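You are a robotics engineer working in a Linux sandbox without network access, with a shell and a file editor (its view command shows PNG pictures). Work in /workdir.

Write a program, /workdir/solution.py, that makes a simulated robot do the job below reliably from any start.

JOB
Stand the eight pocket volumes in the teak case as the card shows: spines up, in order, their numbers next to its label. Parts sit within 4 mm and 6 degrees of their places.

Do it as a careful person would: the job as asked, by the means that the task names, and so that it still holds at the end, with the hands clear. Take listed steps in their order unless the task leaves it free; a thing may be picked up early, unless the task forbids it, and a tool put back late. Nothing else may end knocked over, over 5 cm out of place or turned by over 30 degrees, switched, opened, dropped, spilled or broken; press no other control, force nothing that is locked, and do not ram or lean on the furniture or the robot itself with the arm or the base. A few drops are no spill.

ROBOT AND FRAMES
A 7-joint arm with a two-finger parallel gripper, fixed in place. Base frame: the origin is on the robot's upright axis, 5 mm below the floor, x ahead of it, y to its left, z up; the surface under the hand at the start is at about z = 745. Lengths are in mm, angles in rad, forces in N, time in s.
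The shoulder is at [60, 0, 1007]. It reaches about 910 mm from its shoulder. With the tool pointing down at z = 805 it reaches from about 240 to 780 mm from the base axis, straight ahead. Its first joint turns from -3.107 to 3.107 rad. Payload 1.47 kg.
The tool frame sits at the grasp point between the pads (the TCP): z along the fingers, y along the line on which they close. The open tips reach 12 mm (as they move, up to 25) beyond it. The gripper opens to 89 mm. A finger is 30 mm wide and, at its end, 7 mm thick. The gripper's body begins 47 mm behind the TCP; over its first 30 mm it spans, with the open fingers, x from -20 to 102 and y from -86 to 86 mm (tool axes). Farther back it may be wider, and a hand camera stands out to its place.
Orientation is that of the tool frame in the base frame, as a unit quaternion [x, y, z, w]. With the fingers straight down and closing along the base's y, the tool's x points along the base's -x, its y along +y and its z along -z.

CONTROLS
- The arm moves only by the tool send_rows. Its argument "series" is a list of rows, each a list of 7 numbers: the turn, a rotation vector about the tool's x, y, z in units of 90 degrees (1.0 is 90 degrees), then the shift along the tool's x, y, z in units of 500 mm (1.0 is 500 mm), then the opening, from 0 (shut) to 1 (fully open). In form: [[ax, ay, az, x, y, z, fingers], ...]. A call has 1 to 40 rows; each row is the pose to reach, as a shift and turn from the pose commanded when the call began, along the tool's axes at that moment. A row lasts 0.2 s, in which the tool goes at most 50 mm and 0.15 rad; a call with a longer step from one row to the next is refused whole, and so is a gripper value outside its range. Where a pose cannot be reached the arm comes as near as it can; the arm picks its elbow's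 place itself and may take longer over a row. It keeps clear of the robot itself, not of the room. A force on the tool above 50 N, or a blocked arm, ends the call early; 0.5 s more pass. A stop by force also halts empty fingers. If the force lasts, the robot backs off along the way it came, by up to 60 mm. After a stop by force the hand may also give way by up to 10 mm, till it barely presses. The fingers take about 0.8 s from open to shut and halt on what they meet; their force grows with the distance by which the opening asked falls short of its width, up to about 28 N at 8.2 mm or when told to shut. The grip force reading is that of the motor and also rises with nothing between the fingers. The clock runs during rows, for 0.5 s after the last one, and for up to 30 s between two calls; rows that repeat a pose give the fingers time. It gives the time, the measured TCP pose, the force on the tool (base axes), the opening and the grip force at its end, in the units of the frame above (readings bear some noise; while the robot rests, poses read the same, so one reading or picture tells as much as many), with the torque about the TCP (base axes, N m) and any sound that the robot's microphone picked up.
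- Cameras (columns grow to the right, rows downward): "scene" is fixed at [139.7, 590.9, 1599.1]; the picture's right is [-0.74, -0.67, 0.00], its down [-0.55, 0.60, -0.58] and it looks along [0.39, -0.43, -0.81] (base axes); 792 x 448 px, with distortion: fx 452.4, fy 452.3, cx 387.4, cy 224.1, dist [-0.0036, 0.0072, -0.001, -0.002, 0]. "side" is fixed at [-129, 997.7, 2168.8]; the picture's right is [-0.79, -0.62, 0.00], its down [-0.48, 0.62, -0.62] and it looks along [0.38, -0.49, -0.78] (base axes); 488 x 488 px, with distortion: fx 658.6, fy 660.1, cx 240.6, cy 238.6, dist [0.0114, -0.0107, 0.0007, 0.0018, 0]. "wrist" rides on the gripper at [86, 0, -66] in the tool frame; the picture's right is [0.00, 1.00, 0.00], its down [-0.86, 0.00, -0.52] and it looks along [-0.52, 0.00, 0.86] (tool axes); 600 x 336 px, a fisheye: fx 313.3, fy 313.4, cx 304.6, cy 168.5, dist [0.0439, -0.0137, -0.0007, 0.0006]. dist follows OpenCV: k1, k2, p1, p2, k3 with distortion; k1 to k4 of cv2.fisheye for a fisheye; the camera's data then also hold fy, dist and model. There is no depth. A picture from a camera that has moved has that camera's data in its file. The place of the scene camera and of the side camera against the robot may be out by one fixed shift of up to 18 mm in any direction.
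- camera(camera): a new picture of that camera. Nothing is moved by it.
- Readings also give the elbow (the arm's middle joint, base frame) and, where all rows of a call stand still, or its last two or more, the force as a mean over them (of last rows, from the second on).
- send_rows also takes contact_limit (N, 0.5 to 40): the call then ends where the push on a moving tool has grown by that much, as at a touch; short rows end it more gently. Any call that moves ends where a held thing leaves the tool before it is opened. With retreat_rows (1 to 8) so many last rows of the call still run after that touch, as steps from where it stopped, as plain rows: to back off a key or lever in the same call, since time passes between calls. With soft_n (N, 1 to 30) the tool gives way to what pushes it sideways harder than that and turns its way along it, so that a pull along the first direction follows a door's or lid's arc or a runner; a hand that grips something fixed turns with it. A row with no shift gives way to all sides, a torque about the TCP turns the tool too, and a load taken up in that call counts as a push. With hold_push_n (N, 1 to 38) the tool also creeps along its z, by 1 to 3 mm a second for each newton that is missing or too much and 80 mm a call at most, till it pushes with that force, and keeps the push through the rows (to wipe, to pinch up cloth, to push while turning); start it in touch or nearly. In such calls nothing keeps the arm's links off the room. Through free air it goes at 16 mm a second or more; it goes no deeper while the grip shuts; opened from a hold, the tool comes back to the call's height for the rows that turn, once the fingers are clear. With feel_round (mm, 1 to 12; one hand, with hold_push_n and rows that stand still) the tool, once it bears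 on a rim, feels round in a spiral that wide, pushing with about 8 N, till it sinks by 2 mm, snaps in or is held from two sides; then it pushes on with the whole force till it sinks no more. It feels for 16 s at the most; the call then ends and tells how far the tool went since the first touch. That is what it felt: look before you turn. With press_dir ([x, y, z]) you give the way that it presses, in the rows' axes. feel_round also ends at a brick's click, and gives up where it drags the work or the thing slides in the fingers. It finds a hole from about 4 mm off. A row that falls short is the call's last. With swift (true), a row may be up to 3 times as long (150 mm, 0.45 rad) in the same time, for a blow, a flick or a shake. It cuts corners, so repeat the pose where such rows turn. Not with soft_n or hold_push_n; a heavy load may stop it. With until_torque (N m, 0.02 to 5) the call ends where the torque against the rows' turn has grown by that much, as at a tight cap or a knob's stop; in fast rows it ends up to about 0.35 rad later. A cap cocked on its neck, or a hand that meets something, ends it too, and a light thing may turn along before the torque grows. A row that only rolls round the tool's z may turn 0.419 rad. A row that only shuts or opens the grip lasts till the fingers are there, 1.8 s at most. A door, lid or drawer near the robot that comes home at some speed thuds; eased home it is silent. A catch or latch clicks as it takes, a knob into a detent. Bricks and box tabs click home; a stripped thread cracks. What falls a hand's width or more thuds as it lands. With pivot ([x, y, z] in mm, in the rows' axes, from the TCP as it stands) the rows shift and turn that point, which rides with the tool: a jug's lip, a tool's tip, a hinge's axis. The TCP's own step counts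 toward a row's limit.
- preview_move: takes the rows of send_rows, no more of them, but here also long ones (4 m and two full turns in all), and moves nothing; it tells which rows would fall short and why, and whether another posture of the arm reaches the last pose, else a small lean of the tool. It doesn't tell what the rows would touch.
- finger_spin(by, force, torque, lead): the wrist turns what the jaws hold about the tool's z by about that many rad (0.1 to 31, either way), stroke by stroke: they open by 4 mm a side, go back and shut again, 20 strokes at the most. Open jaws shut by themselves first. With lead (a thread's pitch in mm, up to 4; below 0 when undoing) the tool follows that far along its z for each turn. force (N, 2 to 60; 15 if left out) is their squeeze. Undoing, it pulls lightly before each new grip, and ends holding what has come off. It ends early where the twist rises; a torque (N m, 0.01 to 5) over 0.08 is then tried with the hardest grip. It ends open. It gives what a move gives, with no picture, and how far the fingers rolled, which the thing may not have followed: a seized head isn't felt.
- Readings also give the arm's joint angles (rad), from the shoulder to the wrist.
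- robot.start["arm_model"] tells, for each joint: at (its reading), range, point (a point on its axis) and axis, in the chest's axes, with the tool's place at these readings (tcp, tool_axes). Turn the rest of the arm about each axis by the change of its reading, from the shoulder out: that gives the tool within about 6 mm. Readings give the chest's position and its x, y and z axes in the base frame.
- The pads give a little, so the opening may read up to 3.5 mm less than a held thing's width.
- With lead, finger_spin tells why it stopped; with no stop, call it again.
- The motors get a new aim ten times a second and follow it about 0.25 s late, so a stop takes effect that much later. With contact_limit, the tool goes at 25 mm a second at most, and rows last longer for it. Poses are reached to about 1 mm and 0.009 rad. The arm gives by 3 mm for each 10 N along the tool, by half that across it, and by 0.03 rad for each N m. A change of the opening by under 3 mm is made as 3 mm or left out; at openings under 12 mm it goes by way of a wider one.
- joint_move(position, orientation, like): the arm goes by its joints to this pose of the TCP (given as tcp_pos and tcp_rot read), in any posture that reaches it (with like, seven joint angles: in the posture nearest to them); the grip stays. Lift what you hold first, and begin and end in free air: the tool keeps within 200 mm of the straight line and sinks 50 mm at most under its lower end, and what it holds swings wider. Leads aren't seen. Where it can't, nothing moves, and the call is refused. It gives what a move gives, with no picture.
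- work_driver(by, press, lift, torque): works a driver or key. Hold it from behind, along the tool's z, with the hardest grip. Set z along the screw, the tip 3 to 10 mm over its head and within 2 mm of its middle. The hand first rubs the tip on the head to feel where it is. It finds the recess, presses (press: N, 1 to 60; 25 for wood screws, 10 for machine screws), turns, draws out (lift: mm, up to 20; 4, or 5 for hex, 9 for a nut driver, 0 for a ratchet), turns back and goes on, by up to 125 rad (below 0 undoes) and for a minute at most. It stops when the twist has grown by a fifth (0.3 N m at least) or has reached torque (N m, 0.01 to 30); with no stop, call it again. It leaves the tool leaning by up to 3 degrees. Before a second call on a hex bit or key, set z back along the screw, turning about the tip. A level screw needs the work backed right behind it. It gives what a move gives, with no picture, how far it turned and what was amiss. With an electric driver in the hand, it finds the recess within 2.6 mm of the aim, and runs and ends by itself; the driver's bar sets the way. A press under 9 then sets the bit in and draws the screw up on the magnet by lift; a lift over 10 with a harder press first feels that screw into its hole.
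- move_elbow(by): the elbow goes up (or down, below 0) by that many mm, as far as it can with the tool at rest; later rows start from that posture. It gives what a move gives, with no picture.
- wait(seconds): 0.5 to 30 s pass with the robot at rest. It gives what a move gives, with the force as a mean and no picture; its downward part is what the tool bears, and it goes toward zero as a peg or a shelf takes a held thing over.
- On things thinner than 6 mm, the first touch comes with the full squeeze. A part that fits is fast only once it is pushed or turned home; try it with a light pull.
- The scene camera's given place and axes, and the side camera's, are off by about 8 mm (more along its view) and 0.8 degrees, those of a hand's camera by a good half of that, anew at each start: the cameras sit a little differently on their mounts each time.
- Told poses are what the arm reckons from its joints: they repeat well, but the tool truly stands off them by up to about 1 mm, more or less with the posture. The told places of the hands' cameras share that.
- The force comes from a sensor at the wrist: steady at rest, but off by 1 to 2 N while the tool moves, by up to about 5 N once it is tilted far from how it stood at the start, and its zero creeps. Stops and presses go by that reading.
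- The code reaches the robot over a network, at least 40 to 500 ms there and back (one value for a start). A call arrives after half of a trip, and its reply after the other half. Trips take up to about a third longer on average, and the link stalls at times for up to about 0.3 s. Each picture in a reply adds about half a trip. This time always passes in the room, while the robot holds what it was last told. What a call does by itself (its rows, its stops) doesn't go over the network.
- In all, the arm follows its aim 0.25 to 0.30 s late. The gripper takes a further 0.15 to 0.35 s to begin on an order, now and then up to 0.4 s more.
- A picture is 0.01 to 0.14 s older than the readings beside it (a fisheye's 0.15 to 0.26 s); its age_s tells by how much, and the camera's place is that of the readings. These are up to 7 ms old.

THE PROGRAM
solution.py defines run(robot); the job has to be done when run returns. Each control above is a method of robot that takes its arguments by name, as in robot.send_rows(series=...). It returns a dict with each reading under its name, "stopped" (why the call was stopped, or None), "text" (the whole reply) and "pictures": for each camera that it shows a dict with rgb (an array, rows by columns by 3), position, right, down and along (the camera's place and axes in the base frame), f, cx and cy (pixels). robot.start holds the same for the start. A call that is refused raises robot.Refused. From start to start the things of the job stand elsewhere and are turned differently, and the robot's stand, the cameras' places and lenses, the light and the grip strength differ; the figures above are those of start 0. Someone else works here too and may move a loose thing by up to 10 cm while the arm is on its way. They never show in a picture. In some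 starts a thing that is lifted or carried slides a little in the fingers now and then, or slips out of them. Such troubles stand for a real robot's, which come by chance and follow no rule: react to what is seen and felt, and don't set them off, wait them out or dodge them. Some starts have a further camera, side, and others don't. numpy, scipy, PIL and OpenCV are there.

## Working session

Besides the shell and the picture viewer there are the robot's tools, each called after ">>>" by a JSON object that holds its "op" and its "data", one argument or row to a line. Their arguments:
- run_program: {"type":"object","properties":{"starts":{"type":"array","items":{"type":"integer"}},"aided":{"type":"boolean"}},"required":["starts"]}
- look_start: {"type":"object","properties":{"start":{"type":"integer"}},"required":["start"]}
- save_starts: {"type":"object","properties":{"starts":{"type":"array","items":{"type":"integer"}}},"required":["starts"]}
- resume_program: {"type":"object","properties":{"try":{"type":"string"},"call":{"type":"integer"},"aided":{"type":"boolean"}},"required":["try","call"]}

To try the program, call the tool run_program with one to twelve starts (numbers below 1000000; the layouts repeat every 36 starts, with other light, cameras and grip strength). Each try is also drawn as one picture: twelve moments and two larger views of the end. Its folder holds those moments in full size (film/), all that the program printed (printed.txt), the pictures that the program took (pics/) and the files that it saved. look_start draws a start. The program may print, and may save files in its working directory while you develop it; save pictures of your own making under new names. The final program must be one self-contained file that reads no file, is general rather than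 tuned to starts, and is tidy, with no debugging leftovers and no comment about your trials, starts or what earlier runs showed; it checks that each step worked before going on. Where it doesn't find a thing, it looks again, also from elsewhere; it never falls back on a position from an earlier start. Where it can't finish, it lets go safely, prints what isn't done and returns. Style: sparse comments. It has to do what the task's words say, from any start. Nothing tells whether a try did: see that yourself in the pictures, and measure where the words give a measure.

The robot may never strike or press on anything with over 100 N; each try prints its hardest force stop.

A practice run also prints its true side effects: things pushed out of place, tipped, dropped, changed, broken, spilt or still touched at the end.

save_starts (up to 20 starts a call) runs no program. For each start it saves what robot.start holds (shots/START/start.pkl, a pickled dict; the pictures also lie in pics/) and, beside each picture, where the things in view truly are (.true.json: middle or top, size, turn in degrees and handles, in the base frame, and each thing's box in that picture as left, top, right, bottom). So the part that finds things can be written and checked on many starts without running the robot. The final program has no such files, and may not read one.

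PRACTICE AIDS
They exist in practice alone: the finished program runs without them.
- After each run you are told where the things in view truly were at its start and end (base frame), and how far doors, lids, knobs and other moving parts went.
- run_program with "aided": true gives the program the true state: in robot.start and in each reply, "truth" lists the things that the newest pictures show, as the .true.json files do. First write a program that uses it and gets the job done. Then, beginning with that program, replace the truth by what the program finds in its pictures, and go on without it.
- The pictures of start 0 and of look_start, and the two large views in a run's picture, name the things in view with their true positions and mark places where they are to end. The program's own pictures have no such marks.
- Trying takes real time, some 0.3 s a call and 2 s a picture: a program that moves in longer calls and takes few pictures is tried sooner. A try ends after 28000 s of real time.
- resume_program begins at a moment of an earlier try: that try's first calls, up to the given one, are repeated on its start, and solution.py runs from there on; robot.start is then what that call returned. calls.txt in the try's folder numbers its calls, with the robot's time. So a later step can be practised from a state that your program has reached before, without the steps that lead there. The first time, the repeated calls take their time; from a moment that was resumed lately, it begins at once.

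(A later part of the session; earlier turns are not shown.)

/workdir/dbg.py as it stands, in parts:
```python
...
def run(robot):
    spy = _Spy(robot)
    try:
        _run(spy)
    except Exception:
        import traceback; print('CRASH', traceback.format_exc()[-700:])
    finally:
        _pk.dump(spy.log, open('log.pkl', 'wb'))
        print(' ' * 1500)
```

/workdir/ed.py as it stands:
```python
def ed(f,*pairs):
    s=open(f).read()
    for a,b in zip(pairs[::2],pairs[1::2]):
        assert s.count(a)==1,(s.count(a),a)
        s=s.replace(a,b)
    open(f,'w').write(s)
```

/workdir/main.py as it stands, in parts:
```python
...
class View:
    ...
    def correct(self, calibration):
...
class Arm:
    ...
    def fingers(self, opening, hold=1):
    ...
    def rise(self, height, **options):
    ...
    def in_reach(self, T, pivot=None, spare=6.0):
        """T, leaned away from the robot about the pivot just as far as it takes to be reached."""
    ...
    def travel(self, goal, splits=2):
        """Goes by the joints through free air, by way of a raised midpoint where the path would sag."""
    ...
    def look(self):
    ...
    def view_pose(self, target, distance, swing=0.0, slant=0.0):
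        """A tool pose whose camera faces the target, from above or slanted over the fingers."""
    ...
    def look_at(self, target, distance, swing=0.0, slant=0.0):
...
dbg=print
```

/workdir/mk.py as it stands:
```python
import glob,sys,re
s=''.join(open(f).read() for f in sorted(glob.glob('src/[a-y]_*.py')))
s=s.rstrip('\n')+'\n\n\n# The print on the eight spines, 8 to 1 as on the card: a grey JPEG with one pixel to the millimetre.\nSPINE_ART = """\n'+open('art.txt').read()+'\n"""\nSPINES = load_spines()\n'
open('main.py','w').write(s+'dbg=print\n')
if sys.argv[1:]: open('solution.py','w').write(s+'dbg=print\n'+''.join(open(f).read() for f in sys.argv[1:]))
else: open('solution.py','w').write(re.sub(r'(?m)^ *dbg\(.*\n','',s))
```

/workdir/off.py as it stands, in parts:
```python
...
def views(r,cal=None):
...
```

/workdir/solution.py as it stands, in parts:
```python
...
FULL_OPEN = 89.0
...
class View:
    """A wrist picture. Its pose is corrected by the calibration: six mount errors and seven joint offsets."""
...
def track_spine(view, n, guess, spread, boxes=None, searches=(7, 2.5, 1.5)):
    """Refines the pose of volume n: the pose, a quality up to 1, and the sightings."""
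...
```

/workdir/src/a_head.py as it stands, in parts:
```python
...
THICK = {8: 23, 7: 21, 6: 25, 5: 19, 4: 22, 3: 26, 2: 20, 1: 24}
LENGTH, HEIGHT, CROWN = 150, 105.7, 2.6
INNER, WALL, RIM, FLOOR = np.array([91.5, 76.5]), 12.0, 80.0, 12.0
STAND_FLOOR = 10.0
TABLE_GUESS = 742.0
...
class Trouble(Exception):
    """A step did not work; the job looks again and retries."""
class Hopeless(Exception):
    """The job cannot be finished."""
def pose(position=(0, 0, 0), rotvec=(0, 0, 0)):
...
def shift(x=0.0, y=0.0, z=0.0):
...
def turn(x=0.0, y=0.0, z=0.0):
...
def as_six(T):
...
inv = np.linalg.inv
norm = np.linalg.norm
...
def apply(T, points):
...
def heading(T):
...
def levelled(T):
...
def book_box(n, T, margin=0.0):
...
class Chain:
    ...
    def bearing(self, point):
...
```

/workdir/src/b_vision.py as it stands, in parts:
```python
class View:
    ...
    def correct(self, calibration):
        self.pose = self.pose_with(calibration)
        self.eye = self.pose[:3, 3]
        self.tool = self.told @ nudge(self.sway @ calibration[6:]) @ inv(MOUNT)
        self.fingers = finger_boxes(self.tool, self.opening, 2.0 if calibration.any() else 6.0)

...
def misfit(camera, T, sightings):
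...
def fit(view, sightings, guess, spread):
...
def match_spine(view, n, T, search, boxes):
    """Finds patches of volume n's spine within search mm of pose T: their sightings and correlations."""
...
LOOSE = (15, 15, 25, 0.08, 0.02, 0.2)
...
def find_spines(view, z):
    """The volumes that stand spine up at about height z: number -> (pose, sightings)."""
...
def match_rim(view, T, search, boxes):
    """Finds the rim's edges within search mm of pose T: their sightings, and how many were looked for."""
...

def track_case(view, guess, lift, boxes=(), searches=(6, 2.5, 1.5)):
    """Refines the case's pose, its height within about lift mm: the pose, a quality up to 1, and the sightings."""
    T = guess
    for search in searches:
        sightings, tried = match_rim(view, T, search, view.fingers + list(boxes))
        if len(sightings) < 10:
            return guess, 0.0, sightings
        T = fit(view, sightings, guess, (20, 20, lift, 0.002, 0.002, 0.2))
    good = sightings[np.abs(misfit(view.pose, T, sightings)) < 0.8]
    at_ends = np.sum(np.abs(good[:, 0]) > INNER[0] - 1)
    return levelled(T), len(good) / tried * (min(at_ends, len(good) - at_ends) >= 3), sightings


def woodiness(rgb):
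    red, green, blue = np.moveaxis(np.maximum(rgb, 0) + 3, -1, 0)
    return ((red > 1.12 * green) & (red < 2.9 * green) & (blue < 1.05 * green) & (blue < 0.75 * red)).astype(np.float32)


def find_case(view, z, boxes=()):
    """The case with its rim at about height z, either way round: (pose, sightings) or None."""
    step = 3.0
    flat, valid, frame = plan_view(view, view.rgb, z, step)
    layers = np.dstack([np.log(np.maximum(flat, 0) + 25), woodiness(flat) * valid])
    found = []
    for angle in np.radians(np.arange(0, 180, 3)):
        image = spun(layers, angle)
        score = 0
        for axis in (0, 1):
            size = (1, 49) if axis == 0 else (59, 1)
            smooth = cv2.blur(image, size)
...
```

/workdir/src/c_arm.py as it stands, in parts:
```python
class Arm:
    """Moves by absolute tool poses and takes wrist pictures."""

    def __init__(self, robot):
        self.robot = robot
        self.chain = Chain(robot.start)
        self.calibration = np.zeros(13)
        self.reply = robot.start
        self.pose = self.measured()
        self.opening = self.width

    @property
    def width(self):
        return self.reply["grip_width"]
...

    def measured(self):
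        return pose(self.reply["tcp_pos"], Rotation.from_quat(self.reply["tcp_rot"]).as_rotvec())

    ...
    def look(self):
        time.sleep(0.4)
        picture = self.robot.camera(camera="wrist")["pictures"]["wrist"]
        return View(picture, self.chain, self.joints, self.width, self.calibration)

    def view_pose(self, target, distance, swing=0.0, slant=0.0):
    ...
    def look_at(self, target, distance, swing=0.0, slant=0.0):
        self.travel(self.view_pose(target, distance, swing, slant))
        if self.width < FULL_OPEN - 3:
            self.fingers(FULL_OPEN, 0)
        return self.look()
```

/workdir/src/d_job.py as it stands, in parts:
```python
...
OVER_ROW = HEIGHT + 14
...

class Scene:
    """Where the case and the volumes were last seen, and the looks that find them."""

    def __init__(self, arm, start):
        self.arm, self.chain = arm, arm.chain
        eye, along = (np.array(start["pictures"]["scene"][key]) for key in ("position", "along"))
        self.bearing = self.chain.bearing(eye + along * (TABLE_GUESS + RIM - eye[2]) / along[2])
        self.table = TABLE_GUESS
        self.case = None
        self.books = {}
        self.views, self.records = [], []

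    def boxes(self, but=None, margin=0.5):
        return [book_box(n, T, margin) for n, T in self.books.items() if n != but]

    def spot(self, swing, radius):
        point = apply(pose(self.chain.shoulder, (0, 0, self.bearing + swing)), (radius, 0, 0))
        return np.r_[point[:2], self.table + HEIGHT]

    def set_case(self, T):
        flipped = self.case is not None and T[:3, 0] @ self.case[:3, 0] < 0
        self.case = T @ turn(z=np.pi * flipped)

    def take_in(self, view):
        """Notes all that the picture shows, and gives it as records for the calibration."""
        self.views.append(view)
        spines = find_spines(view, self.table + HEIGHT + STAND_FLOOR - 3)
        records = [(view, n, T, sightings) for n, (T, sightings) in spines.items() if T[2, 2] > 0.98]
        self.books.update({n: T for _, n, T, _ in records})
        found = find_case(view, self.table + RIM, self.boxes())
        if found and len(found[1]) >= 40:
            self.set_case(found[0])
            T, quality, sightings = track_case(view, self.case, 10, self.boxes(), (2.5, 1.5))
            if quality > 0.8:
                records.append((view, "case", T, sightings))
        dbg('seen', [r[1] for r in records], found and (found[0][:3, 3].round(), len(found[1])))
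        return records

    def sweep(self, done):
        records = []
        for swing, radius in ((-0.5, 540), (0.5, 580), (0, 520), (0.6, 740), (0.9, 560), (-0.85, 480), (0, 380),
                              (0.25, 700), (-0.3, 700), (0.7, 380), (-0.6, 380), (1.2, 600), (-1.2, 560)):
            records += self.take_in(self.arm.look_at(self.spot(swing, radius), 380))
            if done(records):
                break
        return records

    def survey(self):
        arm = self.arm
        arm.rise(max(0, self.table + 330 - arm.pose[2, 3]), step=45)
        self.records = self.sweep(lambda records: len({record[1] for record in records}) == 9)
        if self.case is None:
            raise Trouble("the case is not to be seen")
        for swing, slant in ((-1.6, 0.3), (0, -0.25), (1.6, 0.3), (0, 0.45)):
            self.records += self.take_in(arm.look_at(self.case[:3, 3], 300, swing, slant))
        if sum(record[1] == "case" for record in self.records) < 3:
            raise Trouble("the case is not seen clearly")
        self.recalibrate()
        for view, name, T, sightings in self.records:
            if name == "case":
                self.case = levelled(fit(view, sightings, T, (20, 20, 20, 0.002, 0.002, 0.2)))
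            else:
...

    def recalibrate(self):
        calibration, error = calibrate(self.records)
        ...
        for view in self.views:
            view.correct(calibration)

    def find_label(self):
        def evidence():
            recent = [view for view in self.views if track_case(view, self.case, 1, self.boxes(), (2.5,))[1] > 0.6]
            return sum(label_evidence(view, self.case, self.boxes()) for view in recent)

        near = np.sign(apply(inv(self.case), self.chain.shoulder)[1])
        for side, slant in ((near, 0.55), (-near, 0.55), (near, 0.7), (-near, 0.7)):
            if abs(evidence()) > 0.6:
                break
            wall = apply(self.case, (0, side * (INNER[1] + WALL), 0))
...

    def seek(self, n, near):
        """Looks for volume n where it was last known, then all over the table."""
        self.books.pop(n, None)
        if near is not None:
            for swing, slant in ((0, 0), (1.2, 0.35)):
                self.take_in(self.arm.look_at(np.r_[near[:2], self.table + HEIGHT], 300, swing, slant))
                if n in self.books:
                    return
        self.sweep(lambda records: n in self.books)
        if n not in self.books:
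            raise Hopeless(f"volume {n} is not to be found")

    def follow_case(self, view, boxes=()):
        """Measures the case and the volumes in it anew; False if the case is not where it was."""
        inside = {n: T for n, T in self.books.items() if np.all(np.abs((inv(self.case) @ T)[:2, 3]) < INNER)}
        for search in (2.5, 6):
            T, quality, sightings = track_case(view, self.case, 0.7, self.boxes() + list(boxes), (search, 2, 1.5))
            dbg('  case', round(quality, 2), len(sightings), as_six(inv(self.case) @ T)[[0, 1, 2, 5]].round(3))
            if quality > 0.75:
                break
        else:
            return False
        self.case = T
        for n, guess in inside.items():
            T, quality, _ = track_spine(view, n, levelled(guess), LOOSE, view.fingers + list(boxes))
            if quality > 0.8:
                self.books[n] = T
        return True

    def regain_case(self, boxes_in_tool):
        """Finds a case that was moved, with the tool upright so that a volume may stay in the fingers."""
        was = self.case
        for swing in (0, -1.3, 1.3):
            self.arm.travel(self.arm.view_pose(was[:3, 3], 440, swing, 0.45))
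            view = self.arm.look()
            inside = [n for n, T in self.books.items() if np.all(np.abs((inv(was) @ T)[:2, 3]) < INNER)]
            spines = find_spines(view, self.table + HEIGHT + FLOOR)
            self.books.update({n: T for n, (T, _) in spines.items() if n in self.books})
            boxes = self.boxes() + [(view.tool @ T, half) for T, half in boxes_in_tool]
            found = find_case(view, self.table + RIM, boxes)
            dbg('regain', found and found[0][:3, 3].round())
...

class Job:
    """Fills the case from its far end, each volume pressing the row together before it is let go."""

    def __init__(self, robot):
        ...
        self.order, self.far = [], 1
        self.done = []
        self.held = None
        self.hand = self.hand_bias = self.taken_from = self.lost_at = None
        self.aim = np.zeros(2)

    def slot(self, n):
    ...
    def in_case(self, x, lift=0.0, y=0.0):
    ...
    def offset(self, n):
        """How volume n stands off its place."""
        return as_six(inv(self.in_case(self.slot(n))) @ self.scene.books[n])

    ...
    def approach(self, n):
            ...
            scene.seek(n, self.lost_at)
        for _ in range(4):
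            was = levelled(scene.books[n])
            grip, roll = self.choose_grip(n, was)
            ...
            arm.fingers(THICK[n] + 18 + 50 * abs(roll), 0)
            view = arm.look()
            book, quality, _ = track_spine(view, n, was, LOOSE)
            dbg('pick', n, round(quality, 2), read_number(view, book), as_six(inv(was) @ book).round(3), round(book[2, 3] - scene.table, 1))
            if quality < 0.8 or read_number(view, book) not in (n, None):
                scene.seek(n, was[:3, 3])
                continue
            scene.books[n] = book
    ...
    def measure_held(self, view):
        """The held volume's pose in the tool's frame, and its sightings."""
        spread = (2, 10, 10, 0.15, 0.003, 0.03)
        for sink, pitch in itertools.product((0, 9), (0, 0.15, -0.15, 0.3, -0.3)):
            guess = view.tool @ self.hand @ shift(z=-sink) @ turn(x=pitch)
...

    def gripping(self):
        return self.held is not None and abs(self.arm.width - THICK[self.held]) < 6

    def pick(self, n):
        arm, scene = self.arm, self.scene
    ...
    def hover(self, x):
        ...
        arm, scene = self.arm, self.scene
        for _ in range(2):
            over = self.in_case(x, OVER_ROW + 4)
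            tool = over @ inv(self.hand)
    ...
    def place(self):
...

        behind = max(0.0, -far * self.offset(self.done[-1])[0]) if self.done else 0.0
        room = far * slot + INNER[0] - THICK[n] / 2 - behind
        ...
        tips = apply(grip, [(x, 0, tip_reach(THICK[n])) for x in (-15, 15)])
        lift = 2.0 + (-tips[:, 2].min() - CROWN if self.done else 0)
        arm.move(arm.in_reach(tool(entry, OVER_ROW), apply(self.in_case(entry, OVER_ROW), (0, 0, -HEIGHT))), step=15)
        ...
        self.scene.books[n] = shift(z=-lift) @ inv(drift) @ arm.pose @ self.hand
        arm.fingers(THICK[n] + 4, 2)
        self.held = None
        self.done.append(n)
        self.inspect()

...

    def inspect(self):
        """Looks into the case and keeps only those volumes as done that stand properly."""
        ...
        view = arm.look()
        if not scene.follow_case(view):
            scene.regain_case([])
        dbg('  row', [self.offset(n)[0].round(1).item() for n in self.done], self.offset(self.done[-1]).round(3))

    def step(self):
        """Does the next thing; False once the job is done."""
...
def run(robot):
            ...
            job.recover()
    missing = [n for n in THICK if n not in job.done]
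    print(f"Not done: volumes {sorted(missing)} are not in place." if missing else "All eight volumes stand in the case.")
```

View /workdir/v/g.png

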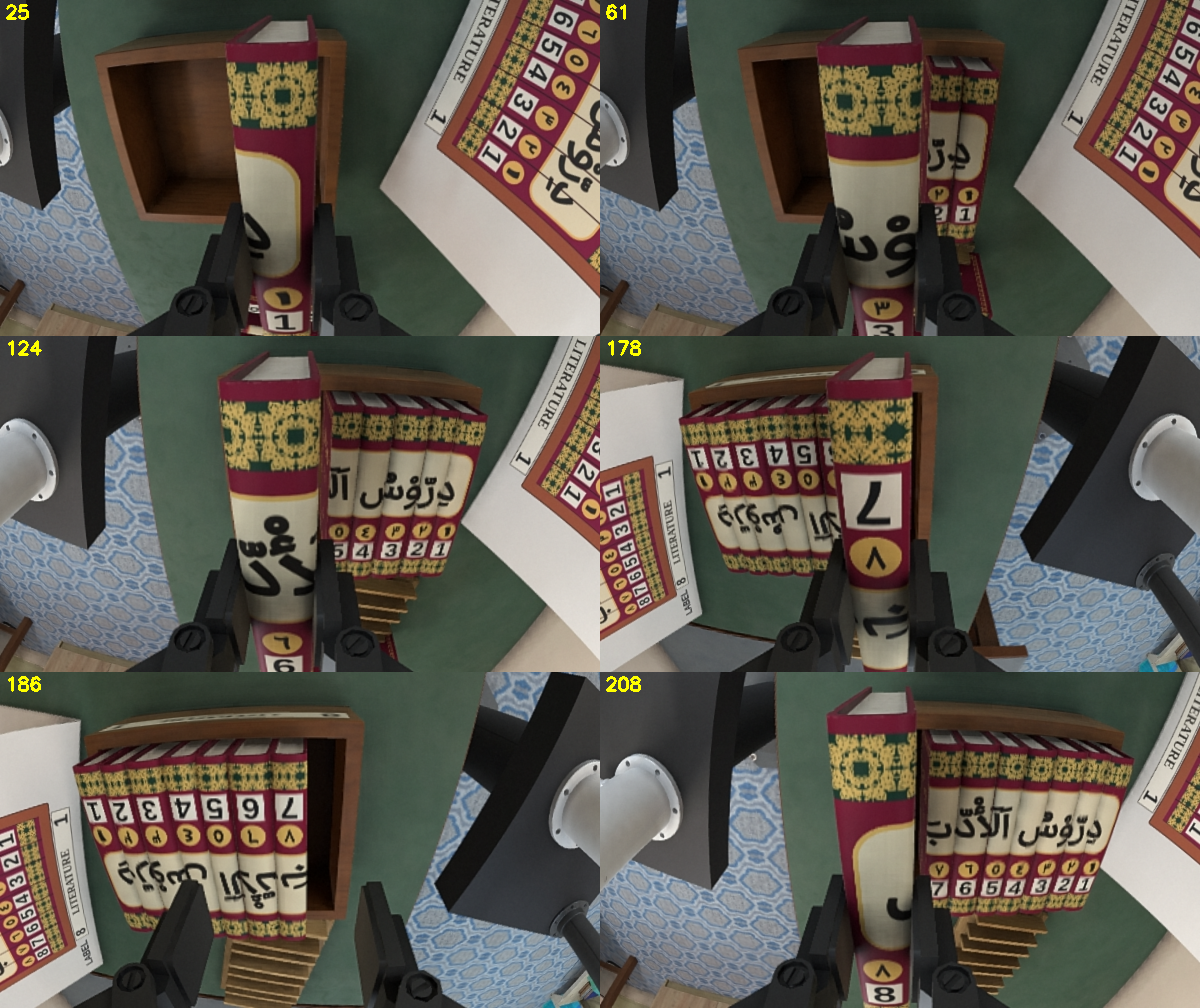

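```bash
cd /workdir && cp -r src src_bak1 && sed -i 's/view\.fingers/view.screens/g; s/self\.fingers = finger_boxes/self.screens = finger_boxes/' src/b_vision.py src/d_job.py && cat > e1.py <<'EOF'
from ed import ed
ed('src/b_vision.py',
'''def track_case(view, guess, lift, boxes=(), searches=(6, 2.5, 1.5)):
    """Refines the case's pose, its height within about lift mm: the pose, a quality up to 1, and the sightings."""
    T = guess
    for search in searches:
        sightings, tried = match_rim(view, T, search, view.screens + list(boxes))
        if len(sightings) < 10:
            return guess, 0.0, sightings
        T = fit(view, sightings, guess, (20, 20, lift, 0.002, 0.002, 0.2))
    good = sightings[np.abs(misfit(view.pose, T, sightings)) < 0.8]
    at_ends = np.sum(np.abs(good[:, 0]) > INNER[0] - 1)
    return levelled(T), len(good) / tried * (min(at_ends, len(good) - at_ends) >= 3), sightings
''',
'''def track_case(view, guess, lift, boxes=(), searches=(6, 2.5, 1.5)):
    """Refines the case's pose, its height within about lift mm: the pose, a quality up to 1, and the sightings."""
    T = guess
    for search in searches:
        sightings, tried = match_rim(view, T, search, view.screens + list(boxes))
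        if len(sightings) < 10:
            return guess, 0.0, sightings
        T = fit(view, sightings, guess, (20, 20, lift, 0.002, 0.002, 0.2))
    good = sightings[np.abs(misfit(view.pose, T, sightings)) < 0.8]
    at_ends = np.sum(np.abs(good[:, 0]) > INNER[0] - 1)
    return levelled(T), len(good) / tried * (min(at_ends, len(good) - at_ends) >= 3), sightings


def track_row(view, guess, row, boxes):
    """The case's pose from the volumes that stand in it, trimmed by what shows of its rim; None if they aren't there."""
    T = guess
    for search in (7, 2.5, 1.5):
        matches = [(place, *match_spine(view, n, T @ place, search, view.screens)) for n, place in row.items()]
        sightings = np.concatenate([np.c_[apply(place, seen[:, :3]), seen[:, 3:]] for place, seen, _ in matches])
        if len(sightings) < 12:
            return None
        T = fit(view, sightings, guess, (20, 20, 0.7, 0.001, 0.001, 0.2))
    likeness = np.concatenate([scores for _, _, scores in matches])
    if np.mean(likeness > 0.75) < 0.6 or np.mean(np.abs(misfit(view.pose, T, sightings)) < 1.5) < 0.7:
        return None
    screens = view.screens + boxes + [book_box(n, T @ place, 0.5) for n, place in row.items()]
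    rim = match_rim(view, T, 2.0, screens)[0]
    return levelled(fit(view, rim, T, (0.4, 0.4, 0.2, 0.001, 0.001, 0.003)) if len(rim) >= 5 else T)
''')
s=open('src/d_job.py').read()
a=s.index('class Scene:'); b=s.index('class Job:')
s=s[:a]+'''class Scene:
    """Where the case and the volumes were last seen, and the looks that find them."""

    def __init__(self, arm, start):
        self.arm, self.chain = arm, arm.chain
        eye, along = (np.array(start["pictures"]["scene"][key]) for key in ("position", "along"))
        self.bearing = self.chain.bearing(eye + along * (TABLE_GUESS + RIM - eye[2]) / along[2])
        self.table = TABLE_GUESS
        self.case = None
        self.books = {}
        self.row = {}
        self.views, self.records = [], []

    def boxes(self):
        return [book_box(n, T, 0.5) for n, T in self.books.items()]

    def spot(self, swing, radius):
        point = apply(pose(self.chain.shoulder, (0, 0, self.bearing + swing)), (radius, 0, 0))
        return np.r_[point[:2], self.table + HEIGHT]

    def same_way_round(self, T):
        return T @ turn(z=np.pi * (self.case is not None and T[:3, 0] @ self.case[:3, 0] < 0))

    def note_books(self, view):
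        spines = find_spines(view, self.table + HEIGHT + STAND_FLOOR - 3)
        records = [(view, n, T, seen) for n, (T, seen) in spines.items() if T[2, 2] > 0.98 and n not in self.row]
        self.books.update({n: T for _, n, T, _ in records})
        dbg('seen', [r[1] for r in records])
        return records

    def take_in(self, view):
        """Notes all that the picture shows, and keeps it for the calibration."""
        self.views.append(view)
        self.records += self.note_books(view)
        found = find_case(view, self.table + RIM, self.boxes())
        dbg('   and', found and (found[0][:3, 3].round(), len(found[1])))
        if found and len(found[1]) >= 40:
            self.case = self.same_way_round(found[0])
            T, quality, sightings = track_case(view, self.case, 10, self.boxes(), (2.5, 1.5))
            if quality > 0.8:
                self.records.append((view, "case", T, sightings))

    def sweep(self):
        for swing, radius in ((-0.5, 540), (0.5, 580), (0, 520), (0.6, 740), (0.9, 560), (-0.85, 480), (0, 380),
                              (0.25, 700), (-0.3, 700), (0.7, 380), (-0.6, 380), (1.2, 600), (-1.2, 560)):
            yield self.arm.look_at(self.spot(swing, radius), 380)

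    def survey(self):
        arm = self.arm
        arm.rise(max(0, self.table + 330 - arm.pose[2, 3]), step=45)
        self.views, self.records = [], []
        for view in self.sweep():
            self.take_in(view)
            if len({record[1] for record in self.records}) == len(THICK) + 1:
                break
        if self.case is None:
            raise Trouble("the case is not to be seen")
        for swing, slant in ((-1.6, 0.3), (0, -0.25), (1.6, 0.3), (0, 0.45)):
            self.take_in(arm.look_at(self.case[:3, 3], 300, swing, slant))
        if sum(record[1] == "case" for record in self.records) < 3:
            raise Trouble("the case is not seen clearly")
        self.recalibrate()
        for view, name, T, sightings in self.records:
            if name == "case":
                self.case = levelled(fit(view, sightings, T, (20, 20, 20, 0.002, 0.002, 0.2)))
            else:
                self.books[name] = fit(view, sightings, levelled(T), LOOSE)
        self.table = self.case[2, 3] - RIM
        self.find_label()
        dbg('case', as_six(self.case).round(3))

'''+s[s.index('    def recalibrate(self):'):s.index('    def seek(self')]+'''    def seek(self, n, near):
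        """Looks for volume n where it was last known, then all over the table."""
        self.books.pop(n, None)
        close = () if near is None else (self.arm.look_at(np.r_[near[:2], self.table + HEIGHT], 300, swing, slant)
                                         for swing, slant in ((0, 0), (1.2, 0.35)))
        for view in itertools.chain(close, self.sweep()):
            self.note_books(view)
            if n in self.books:
                return
        raise Hopeless(f"volume {n} is not to be found")

    def case_near(self, view, guess):
        """The case's pose if the picture shows it within a few millimetres of the guess, else None."""
        T = track_row(view, guess, self.row, self.boxes()) if self.row else None
        boxes = self.boxes() + [book_box(n, guess @ place, 1.0) for n, place in self.row.items()]
        for search in (2.5, 6):
            rim, quality, sightings = track_case(view, guess if T is None else T, 0.7, boxes, (search, 2, 1.5))
            dbg('  case', T is not None and as_six(inv(guess) @ T)[[0, 1, 2, 5]].round(3), round(quality, 2), len(sightings), as_six(inv(guess) @ rim)[[0, 1, 2, 5]].round(3))
            if quality > 0.75 and len(sightings) >= (20 if T is None else 28):
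                return rim
            if T is not None:
                return T
        return None

    def follow_case(self, view):
        """Measures the case anew, also if it was moved; False if the picture doesn't show it."""
        def guesses():
            yield self.case
            for n, (T, _) in find_spines(view, self.table + FLOOR + HEIGHT).items():
                if n in self.row:
                    yield T @ inv(self.row[n])
            found = find_case(view, self.table + RIM, self.boxes())
            if found:
                yield self.same_way_round(found[0])

        for guess in guesses():
            if norm(guess[:2, 3] - self.case[:2, 3]) < 150:
                T = self.case_near(view, pose((*guess[:2, 3], self.case[2, 3]), (0, 0, heading(guess))))
                if T is not None:
                    self.case = T
                    return True
        return False

    def regain_case(self):
        """Looks for the case from further off, with the tool upright so that a volume may stay in the fingers."""
        for swing, aside in itertools.product((0, -1.3, 1.3), (-150, 150)):
            above = self.arm.view_pose(self.case[:3, 3], 400, swing, 0.45)
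            self.arm.travel(self.arm.in_reach(above @ shift(y=aside)))
            if self.follow_case(self.arm.look()):
                dbg('regain', as_six(self.case).round(2))
                return
        raise Trouble("the case is not to be found")


'''+s[b:]
open('src/d_job.py','w').write(s)
EOF
python3 e1.py
```

```text
(no output)
```

```bash
cd /workdir && cat > e2.py <<'EOF'
from ed import ed
import re
ed('src/c_arm.py',
'''        self.opening = self.width

''','''        self.opening = self.width
        self.held, self.hand = None, None

''',
'''    """Moves by absolute tool poses and takes wrist pictures."""''',
'''    """Moves by absolute tool poses and takes wrist pictures. hand is the held volume's pose in the tool's frame."""''',
'''    def measured(self):''','''    def gripping(self):
        return self.held is not None and abs(self.width - THICK[self.held]) < 6

    def measured(self):''',
'''        return View(picture, self.chain, self.joints, self.width, self.calibration)
''','''        view = View(picture, self.chain, self.joints, self.width, self.calibration)
        if self.gripping():
            view.screens.append(book_box(self.held, view.tool @ self.hand, 1.5))
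        return view
''',
'''        if self.width < FULL_OPEN - 3:''','''        if self.width < FULL_OPEN - 3 and not self.held:''')
s=open('src/d_job.py').read()
a=s.index('class Job:')
j=s[a:]
j=j.replace('''    def gripping(self):
        return self.held is not None and abs(self.arm.width - THICK[self.held]) < 6

''','').replace('''        self.done = []
        self.held = None
        self.hand = self.hand_bias''','''        self.hand_bias''')
j=re.sub(r'self\.(held|hand|gripping)\b',r'arm.\1',j)
open('src/d_job.py','w').write(s[:a]+j)
ed('src/d_job.py',
'''        return as_six(inv(self.in_case(self.slot(n))) @ self.scene.books[n])''',
'''        return as_six(inv(self.in_case(self.slot(n))) @ self.scene.case @ self.scene.row[n])''',
'''        spread = (2, 10, 10, 0.15, 0.003, 0.03)
''','''        arm, spread = self.arm, (2, 10, 10, 0.15, 0.003, 0.03)
''',
'''        for _ in range(2):
            over = self.in_case(x, OVER_ROW + 4)''','''        for _ in range(4):
            over = self.in_case(x, OVER_ROW + 4)''',
'''            if scene.follow_case(view, [book_box(arm.held, view.tool @ arm.hand, 1.5)]):
                return arm.pose @ inv(view.tool)
            scene.regain_case([book_box(arm.held, arm.hand, 2)])
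''','''            if not scene.follow_case(view):
                scene.regain_case()
            elif norm(as_six(inv(over) @ self.in_case(x, OVER_ROW + 4)) * (1, 1, 1, 0, 0, 100)) < 6:
                return arm.pose @ inv(view.tool)
''',
'''        arm, n, far = self.arm, arm.held, self.far
''','''        arm, row, far = self.arm, self.scene.row, self.far
        n = arm.held
''',
'''        behind = max(0.0, -far * self.offset(self.done[-1])[0]) if self.done else 0.0''',
'''        behind = max([0.0] + [-far * self.offset(k)[0] for k in row])''',
'''CROWN if self.done else 0)''','''CROWN if row else 0)''',
'''        self.scene.books[n] = shift(z=-lift) @ inv(drift) @ arm.pose @ arm.hand
        arm.fingers(THICK[n] + 4, 2)
        arm.held = None
        self.done.append(n)
        self.inspect()
''','''        arm.fingers(THICK[n] + 4, 2)
        arm.held = None
        self.inspect(n, inv(self.scene.case) @ shift(z=-lift) @ inv(drift) @ arm.pose @ arm.hand)
''',
'''        elif arm.held == self.order[-1]:''','''        elif self.arm.held == self.order[-1]:''',
'''    def inspect(self):''','''    def inspect(self, new, expected):''',
'''            scene.regain_case([])
        dbg('  row', [self.offset(n)[0].round(1).item() for n in self.done], self.offset(self.done[-1]).round(3))
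''','''            scene.regain_case()
        for n, place in {**scene.row, new: expected}.items():
            T, quality, _ = track_spine(view, n, levelled(scene.case @ place), LOOSE)
            scene.row[n] = inv(scene.case) @ T if quality > 0.8 else place
            dbg('  poor', n, quality) if quality <= 0.8 else None
        dbg('  row', [self.offset(n)[0].round(1).item() for n in scene.row], self.offset(new).round(3))
''',
'''        view = arm.look()
        if not scene.follow_case(view):
''','''        view = arm.look()
        scene.books[new] = scene.case @ expected
        found = scene.follow_case(view)
        del scene.books[new]
        if not found:
''',
'''        elif arm.held:
            self.place()
        elif len(self.done) < len(self.order):
            self.pick(self.order[len(self.done)])''','''        elif self.arm.held:
            self.place()
        elif len(self.scene.row) < len(self.order):
            self.pick(self.order[len(self.scene.row)])''',
'job.done]','job.scene.row]')
EOF
python3 e2.py && python3 mk.py dbg.py && python3 -m pyflakes solution.py 2>&1 | head; python3 -c "import main"
```

```text
python3.13: No module named pyflakes
```

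>>> {"op": "run_program", "data": {
  "starts": [0,1]
}}

```text
start 0: the program ran to its end; ended at 329 s after 164 calls; force stops 0; side effects: none; picture: runs/008_start0/film.png
truly, at the start (base frame, mm): teak book case middle [465.0, 142.0, 785.0], turned 19.0 degrees; pocket volume middle [364.0, 451.0, 807.0], turned -85.0 degrees; pocket volume middle [369.0, 398.0, 807.0], turned 95.0 degrees; pocket volume middle [373.0, 344.0, 807.0], turned -85.0 degrees; pocket volume middle [378.0, 290.0, 807.0], turned -85.0 degrees; pocket volume middle [587.0, -25.0, 807.0], turned -85.0 degrees; pocket volume middle [591.0, -79.0, 807.0], turned 95.0 degrees; pocket volume middle [595.0, -133.0, 807.0], turned -85.0 degrees; pocket volume middle [600.0, -187.0, 807.0], turned -85.0 degrees; sorting stand middle [593.0, -106.0, 764.0], turned -85.0 degrees
truly, at the end (base frame, mm): teak book case middle [465.0, 142.0, 785.0], turned 19.0 degrees; pocket volume middle [498.0, 153.0, 809.0], turned 19.0 degrees; pocket volume middle [411.0, 123.0, 809.0], turned 19.0 degrees; pocket volume middle [540.0, 168.0, 809.0], turned 19.0 degrees; pocket volume middle [435.0, 131.0, 809.0], turned 19.0 degrees; pocket volume middle [456.0, 139.0, 809.0], turned 19.0 degrees; pocket volume middle [520.0, 161.0, 809.0], turned 19.0 degrees; pocket volume middle [390.0, 116.0, 809.0], turned 19.0 degrees; pocket volume middle [475.0, 146.0, 809.0], turned 19.0 degrees; sorting stand middle [371.0, 371.0, 764.0], turned -85.0 degrees; sorting stand middle [593.0, -106.0, 764.0], turned -85.0 degrees; picture card middle [744.0, 319.0, 878.0], turned -89.0 degrees
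-0.1,-2.8] T[0.03,-0.03,-0.01] g22.9/28.1 
#156 join t314.9 [366.0,147.3,985.7] F[-0.1,-0.4,-2.9] T[0.06,-0.02,0.0] g22.9/27.3 
#157 camera
  held 0.95 23 [-0.395 -0.316 -5.994  0.    -0.     0.001]
  case [-0.661 -1.518  0.495 -0.   ] 0.0 1 [-0.661 -1.518  0.495 -0.   ]
#158 send t317.0 [380.4,113.4,988.9] F[-0.6,-0.4,-3.2] T[0.03,-0.05,-0.01] g22.9/28.6 
#159 send t319.6 [380.2,113.4,943.0] F[-0.2,-0.2,-2.7] T[0.04,-0.04,0.0] g22.9/28.1 
#160 send t321.4 [391.5,118.1,942.6] F[-0.9,-0.5,-2.9] T[0.02,-0.02,-0.03] g22.9/28.2 
#161 send t325.5 [390.1,117.0,885.4] F[-1.2,-0.6,-0.5] T[0.07,-0.03,0.0] g22.9/28.4 
#162 send t326.9 [390.4,117.0,885.2] F[-0.2,-0.3,1.4] T[0.11,-0.08,0.0] g26.6/0.7 
#163 send t328.7 [377.9,150.2,960.0] F[-0.4,-0.2,-0.2] T[0.03,-0.07,0.0] g59.6/0.1 
#164 camera
  case [ 0.568 -0.265 -0.159  0.005] 1.0 17 [ 0.725 -0.283 -0.157  0.008]
  row [0.3, 0.1, 0.2, 0.1, 0.2, 0.3, -2.1, -2.3] [-2.323 -0.205  1.774 -0.001 -0.     0.001]
All eight volumes stand in the case.

start 1: the program ran to its end; ended at 427 s after 180 calls; force stops 0; side effects: none; picture: runs/008_start1/film.png
truly, at the start (base frame, mm): teak book case middle [403.0, 50.0, 780.0], turned -9.0 degrees; pocket volume middle [570.0, 372.0, 802.0], turned -125.0 degrees; pocket volume middle [540.0, 328.0, 802.0], turned 55.0 degrees; pocket volume middle [509.0, 284.0, 802.0], turned -125.0 degrees; pocket volume middle [478.0, 239.0, 802.0], turned -125.0 degrees; pocket volume middle [551.0, -116.0, 802.0], turned -78.0 degrees; pocket volume middle [562.0, -169.0, 802.0], turned 102.0 degrees; pocket volume middle [574.0, -221.0, 802.0], turned -78.0 degrees; pocket volume middle [585.0, -274.0, 802.0], turned -78.0 degrees; sorting stand middle [568.0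, -195.0, 759.0], turned -78.0 degrees; picture card middle [811.0, 4.0, 873.0], turned -84.0 degrees; sorting stand middle [524.0, 306.0, 759.0], turned -125.0 degrees
truly, at the end (base frame, mm): teak book case middle [404.0, 50.0, 780.0], turned -9.0 degrees; pocket volume middle [437.0, 45.0, 804.0], turned -9.0 degrees; pocket volume middle [348.0, 60.0, 804.0], turned -9.0 degrees; pocket volume middle [482.0, 38.0, 804.0], turned -9.0 degrees; pocket volume middle [371.0, 55.0, 804.0], turned -9.0 degrees; pocket volume middle [393.0, 52.0, 804.0], turned -9.0 degrees; pocket volume middle [460.0, 40.0, 804.0], turned -9.0 degrees; pocket volume middle [325.0, 62.0, 804.0], turned -9.0 degrees; pocket volume middle [414.0, 49.0, 804.0], turned -9.0 degrees; sorting stand middle [524.0, 306.0, 759.0], turned -125.0 degrees; sorting stand middle [568.0, -195.0, 759.0], turned -78.0 degrees
73.7,-221.6,981.8] F[0.6,-0.6,-2.0] T[0.09,0.1,0.01] g22.9/24.9 
#172 join t410.0 [316.9,98.5,983.2] F[0.5,-0.8,-2.3] T[0.12,0.1,0.0] g22.9/24.7 
#173 camera
  held 0.96 21 [ 0.028 -0.267 -6.642 -0.     0.     0.003]
  case [ 0.244  0.111  0.02  -0.   ] 0.0 2 [ 0.244  0.111  0.02  -0.   ]
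#174 send t412.6 [315.8,64.0,986.1] F[0.6,-0.8,-2.7] T[0.12,0.1,0.0] g22.9/24.8 
#175 send t415.5 [316.5,63.6,941.2] F[0.4,-0.7,-2.7] T[0.12,0.08,0.0] g22.9/24.9 
#176 send t417.4 [327.5,61.7,940.9] F[-0.9,-1.0,-2.3] T[0.1,0.21,0.09] g22.9/25.1 
#177 send t421.7 [325.8,62.3,881.6] F[0.6,-0.9,-2.3] T[0.13,0.11,0.0] g22.9/24.6 
#178 send t423.4 [325.8,62.2,881.7] F[0.5,-0.8,-0.6] T[0.12,0.05,0.0] g26.3/0.1 
#179 send t425.5 [330.5,96.8,957.1] F[1.0,-1.1,-0.1] T[0.16,0.17,0.0] g59.6/0.0 
#180 camera
  case [ 0.438  0.    -0.079  0.   ] 0.0 9 [ 0.438  0.    -0.079  0.   ]
  row [0.5, 0.0, -0.1, -0.2, -0.1, -0.6, -0.9, -1.8] [-1.785 -0.834  1.544 -0.002 -0.     0.001]
All eight volumes stand in the case.
```

```bash
cd /workdir && cat > e3.py <<'EOF'
from ed import ed
ed('dbg.py',"print(' ' * 1500)","print('-' * 760)")
ed('src/d_job.py',
'''        self.recalibrate()
        for view, name, T, sightings in self.records:
            if name == "case":
                self.case = levelled(fit(view, sightings, T, (20, 20, 20, 0.002, 0.002, 0.2)))
            else:
                self.books[name] = fit(view, sightings, levelled(T), LOOSE)
        self.table = self.case[2, 3] - RIM
        self.find_label()
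''','''        self.recalibrate()
        self.find_label()
''',
'''            view.correct(calibration)
''','''            view.correct(calibration)
        heights = []
        for view, name, T, sightings in self.records:
            if name == "case":
                self.case = self.same_way_round(levelled(fit(view, sightings, T, (20, 20, 20, 0.001, 0.001, 0.2))))
                heights.append(self.case[2, 3])
            elif name in self.books:
                self.books[name] = fit(view, sightings, levelled(T), LOOSE)
        self.table = np.median(heights) - RIM
        dbg('table', np.round(heights, 1) - RIM)
''',
'''pose((*guess[:2, 3], self.case[2, 3]), (0, 0, heading(guess)))''','''pose((*guess[:2, 3], self.table + RIM), (0, 0, heading(guess)))''',
'''        lift = 2.0 + (''','''        lift = 3.0 + (''')
EOF
python3 e3.py && python3 mk.py dbg.py && python3 st.py 8
```

```text
008_start0 | slid2(0,-5,0.01) | slid3(0,-4,-0.01) | #82 volume 4 caught on the way in | slid8(-0,-6,0.00) | #164 All eight volumes stand in the case. | [0.3, 0.1, 0.2, 0.1, 0.2, 0.3, -2.1, -2.3]
008_start1 | #33 volume 1 did not come up | slid2(-0,-4,0.00) | slid8(-0,-7,-0.00) | #180 All eight volumes stand in the case. | [0.5, 0.0, -0.1, -0.2, -0.1, -0.6, -0.9, -1.8]
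```

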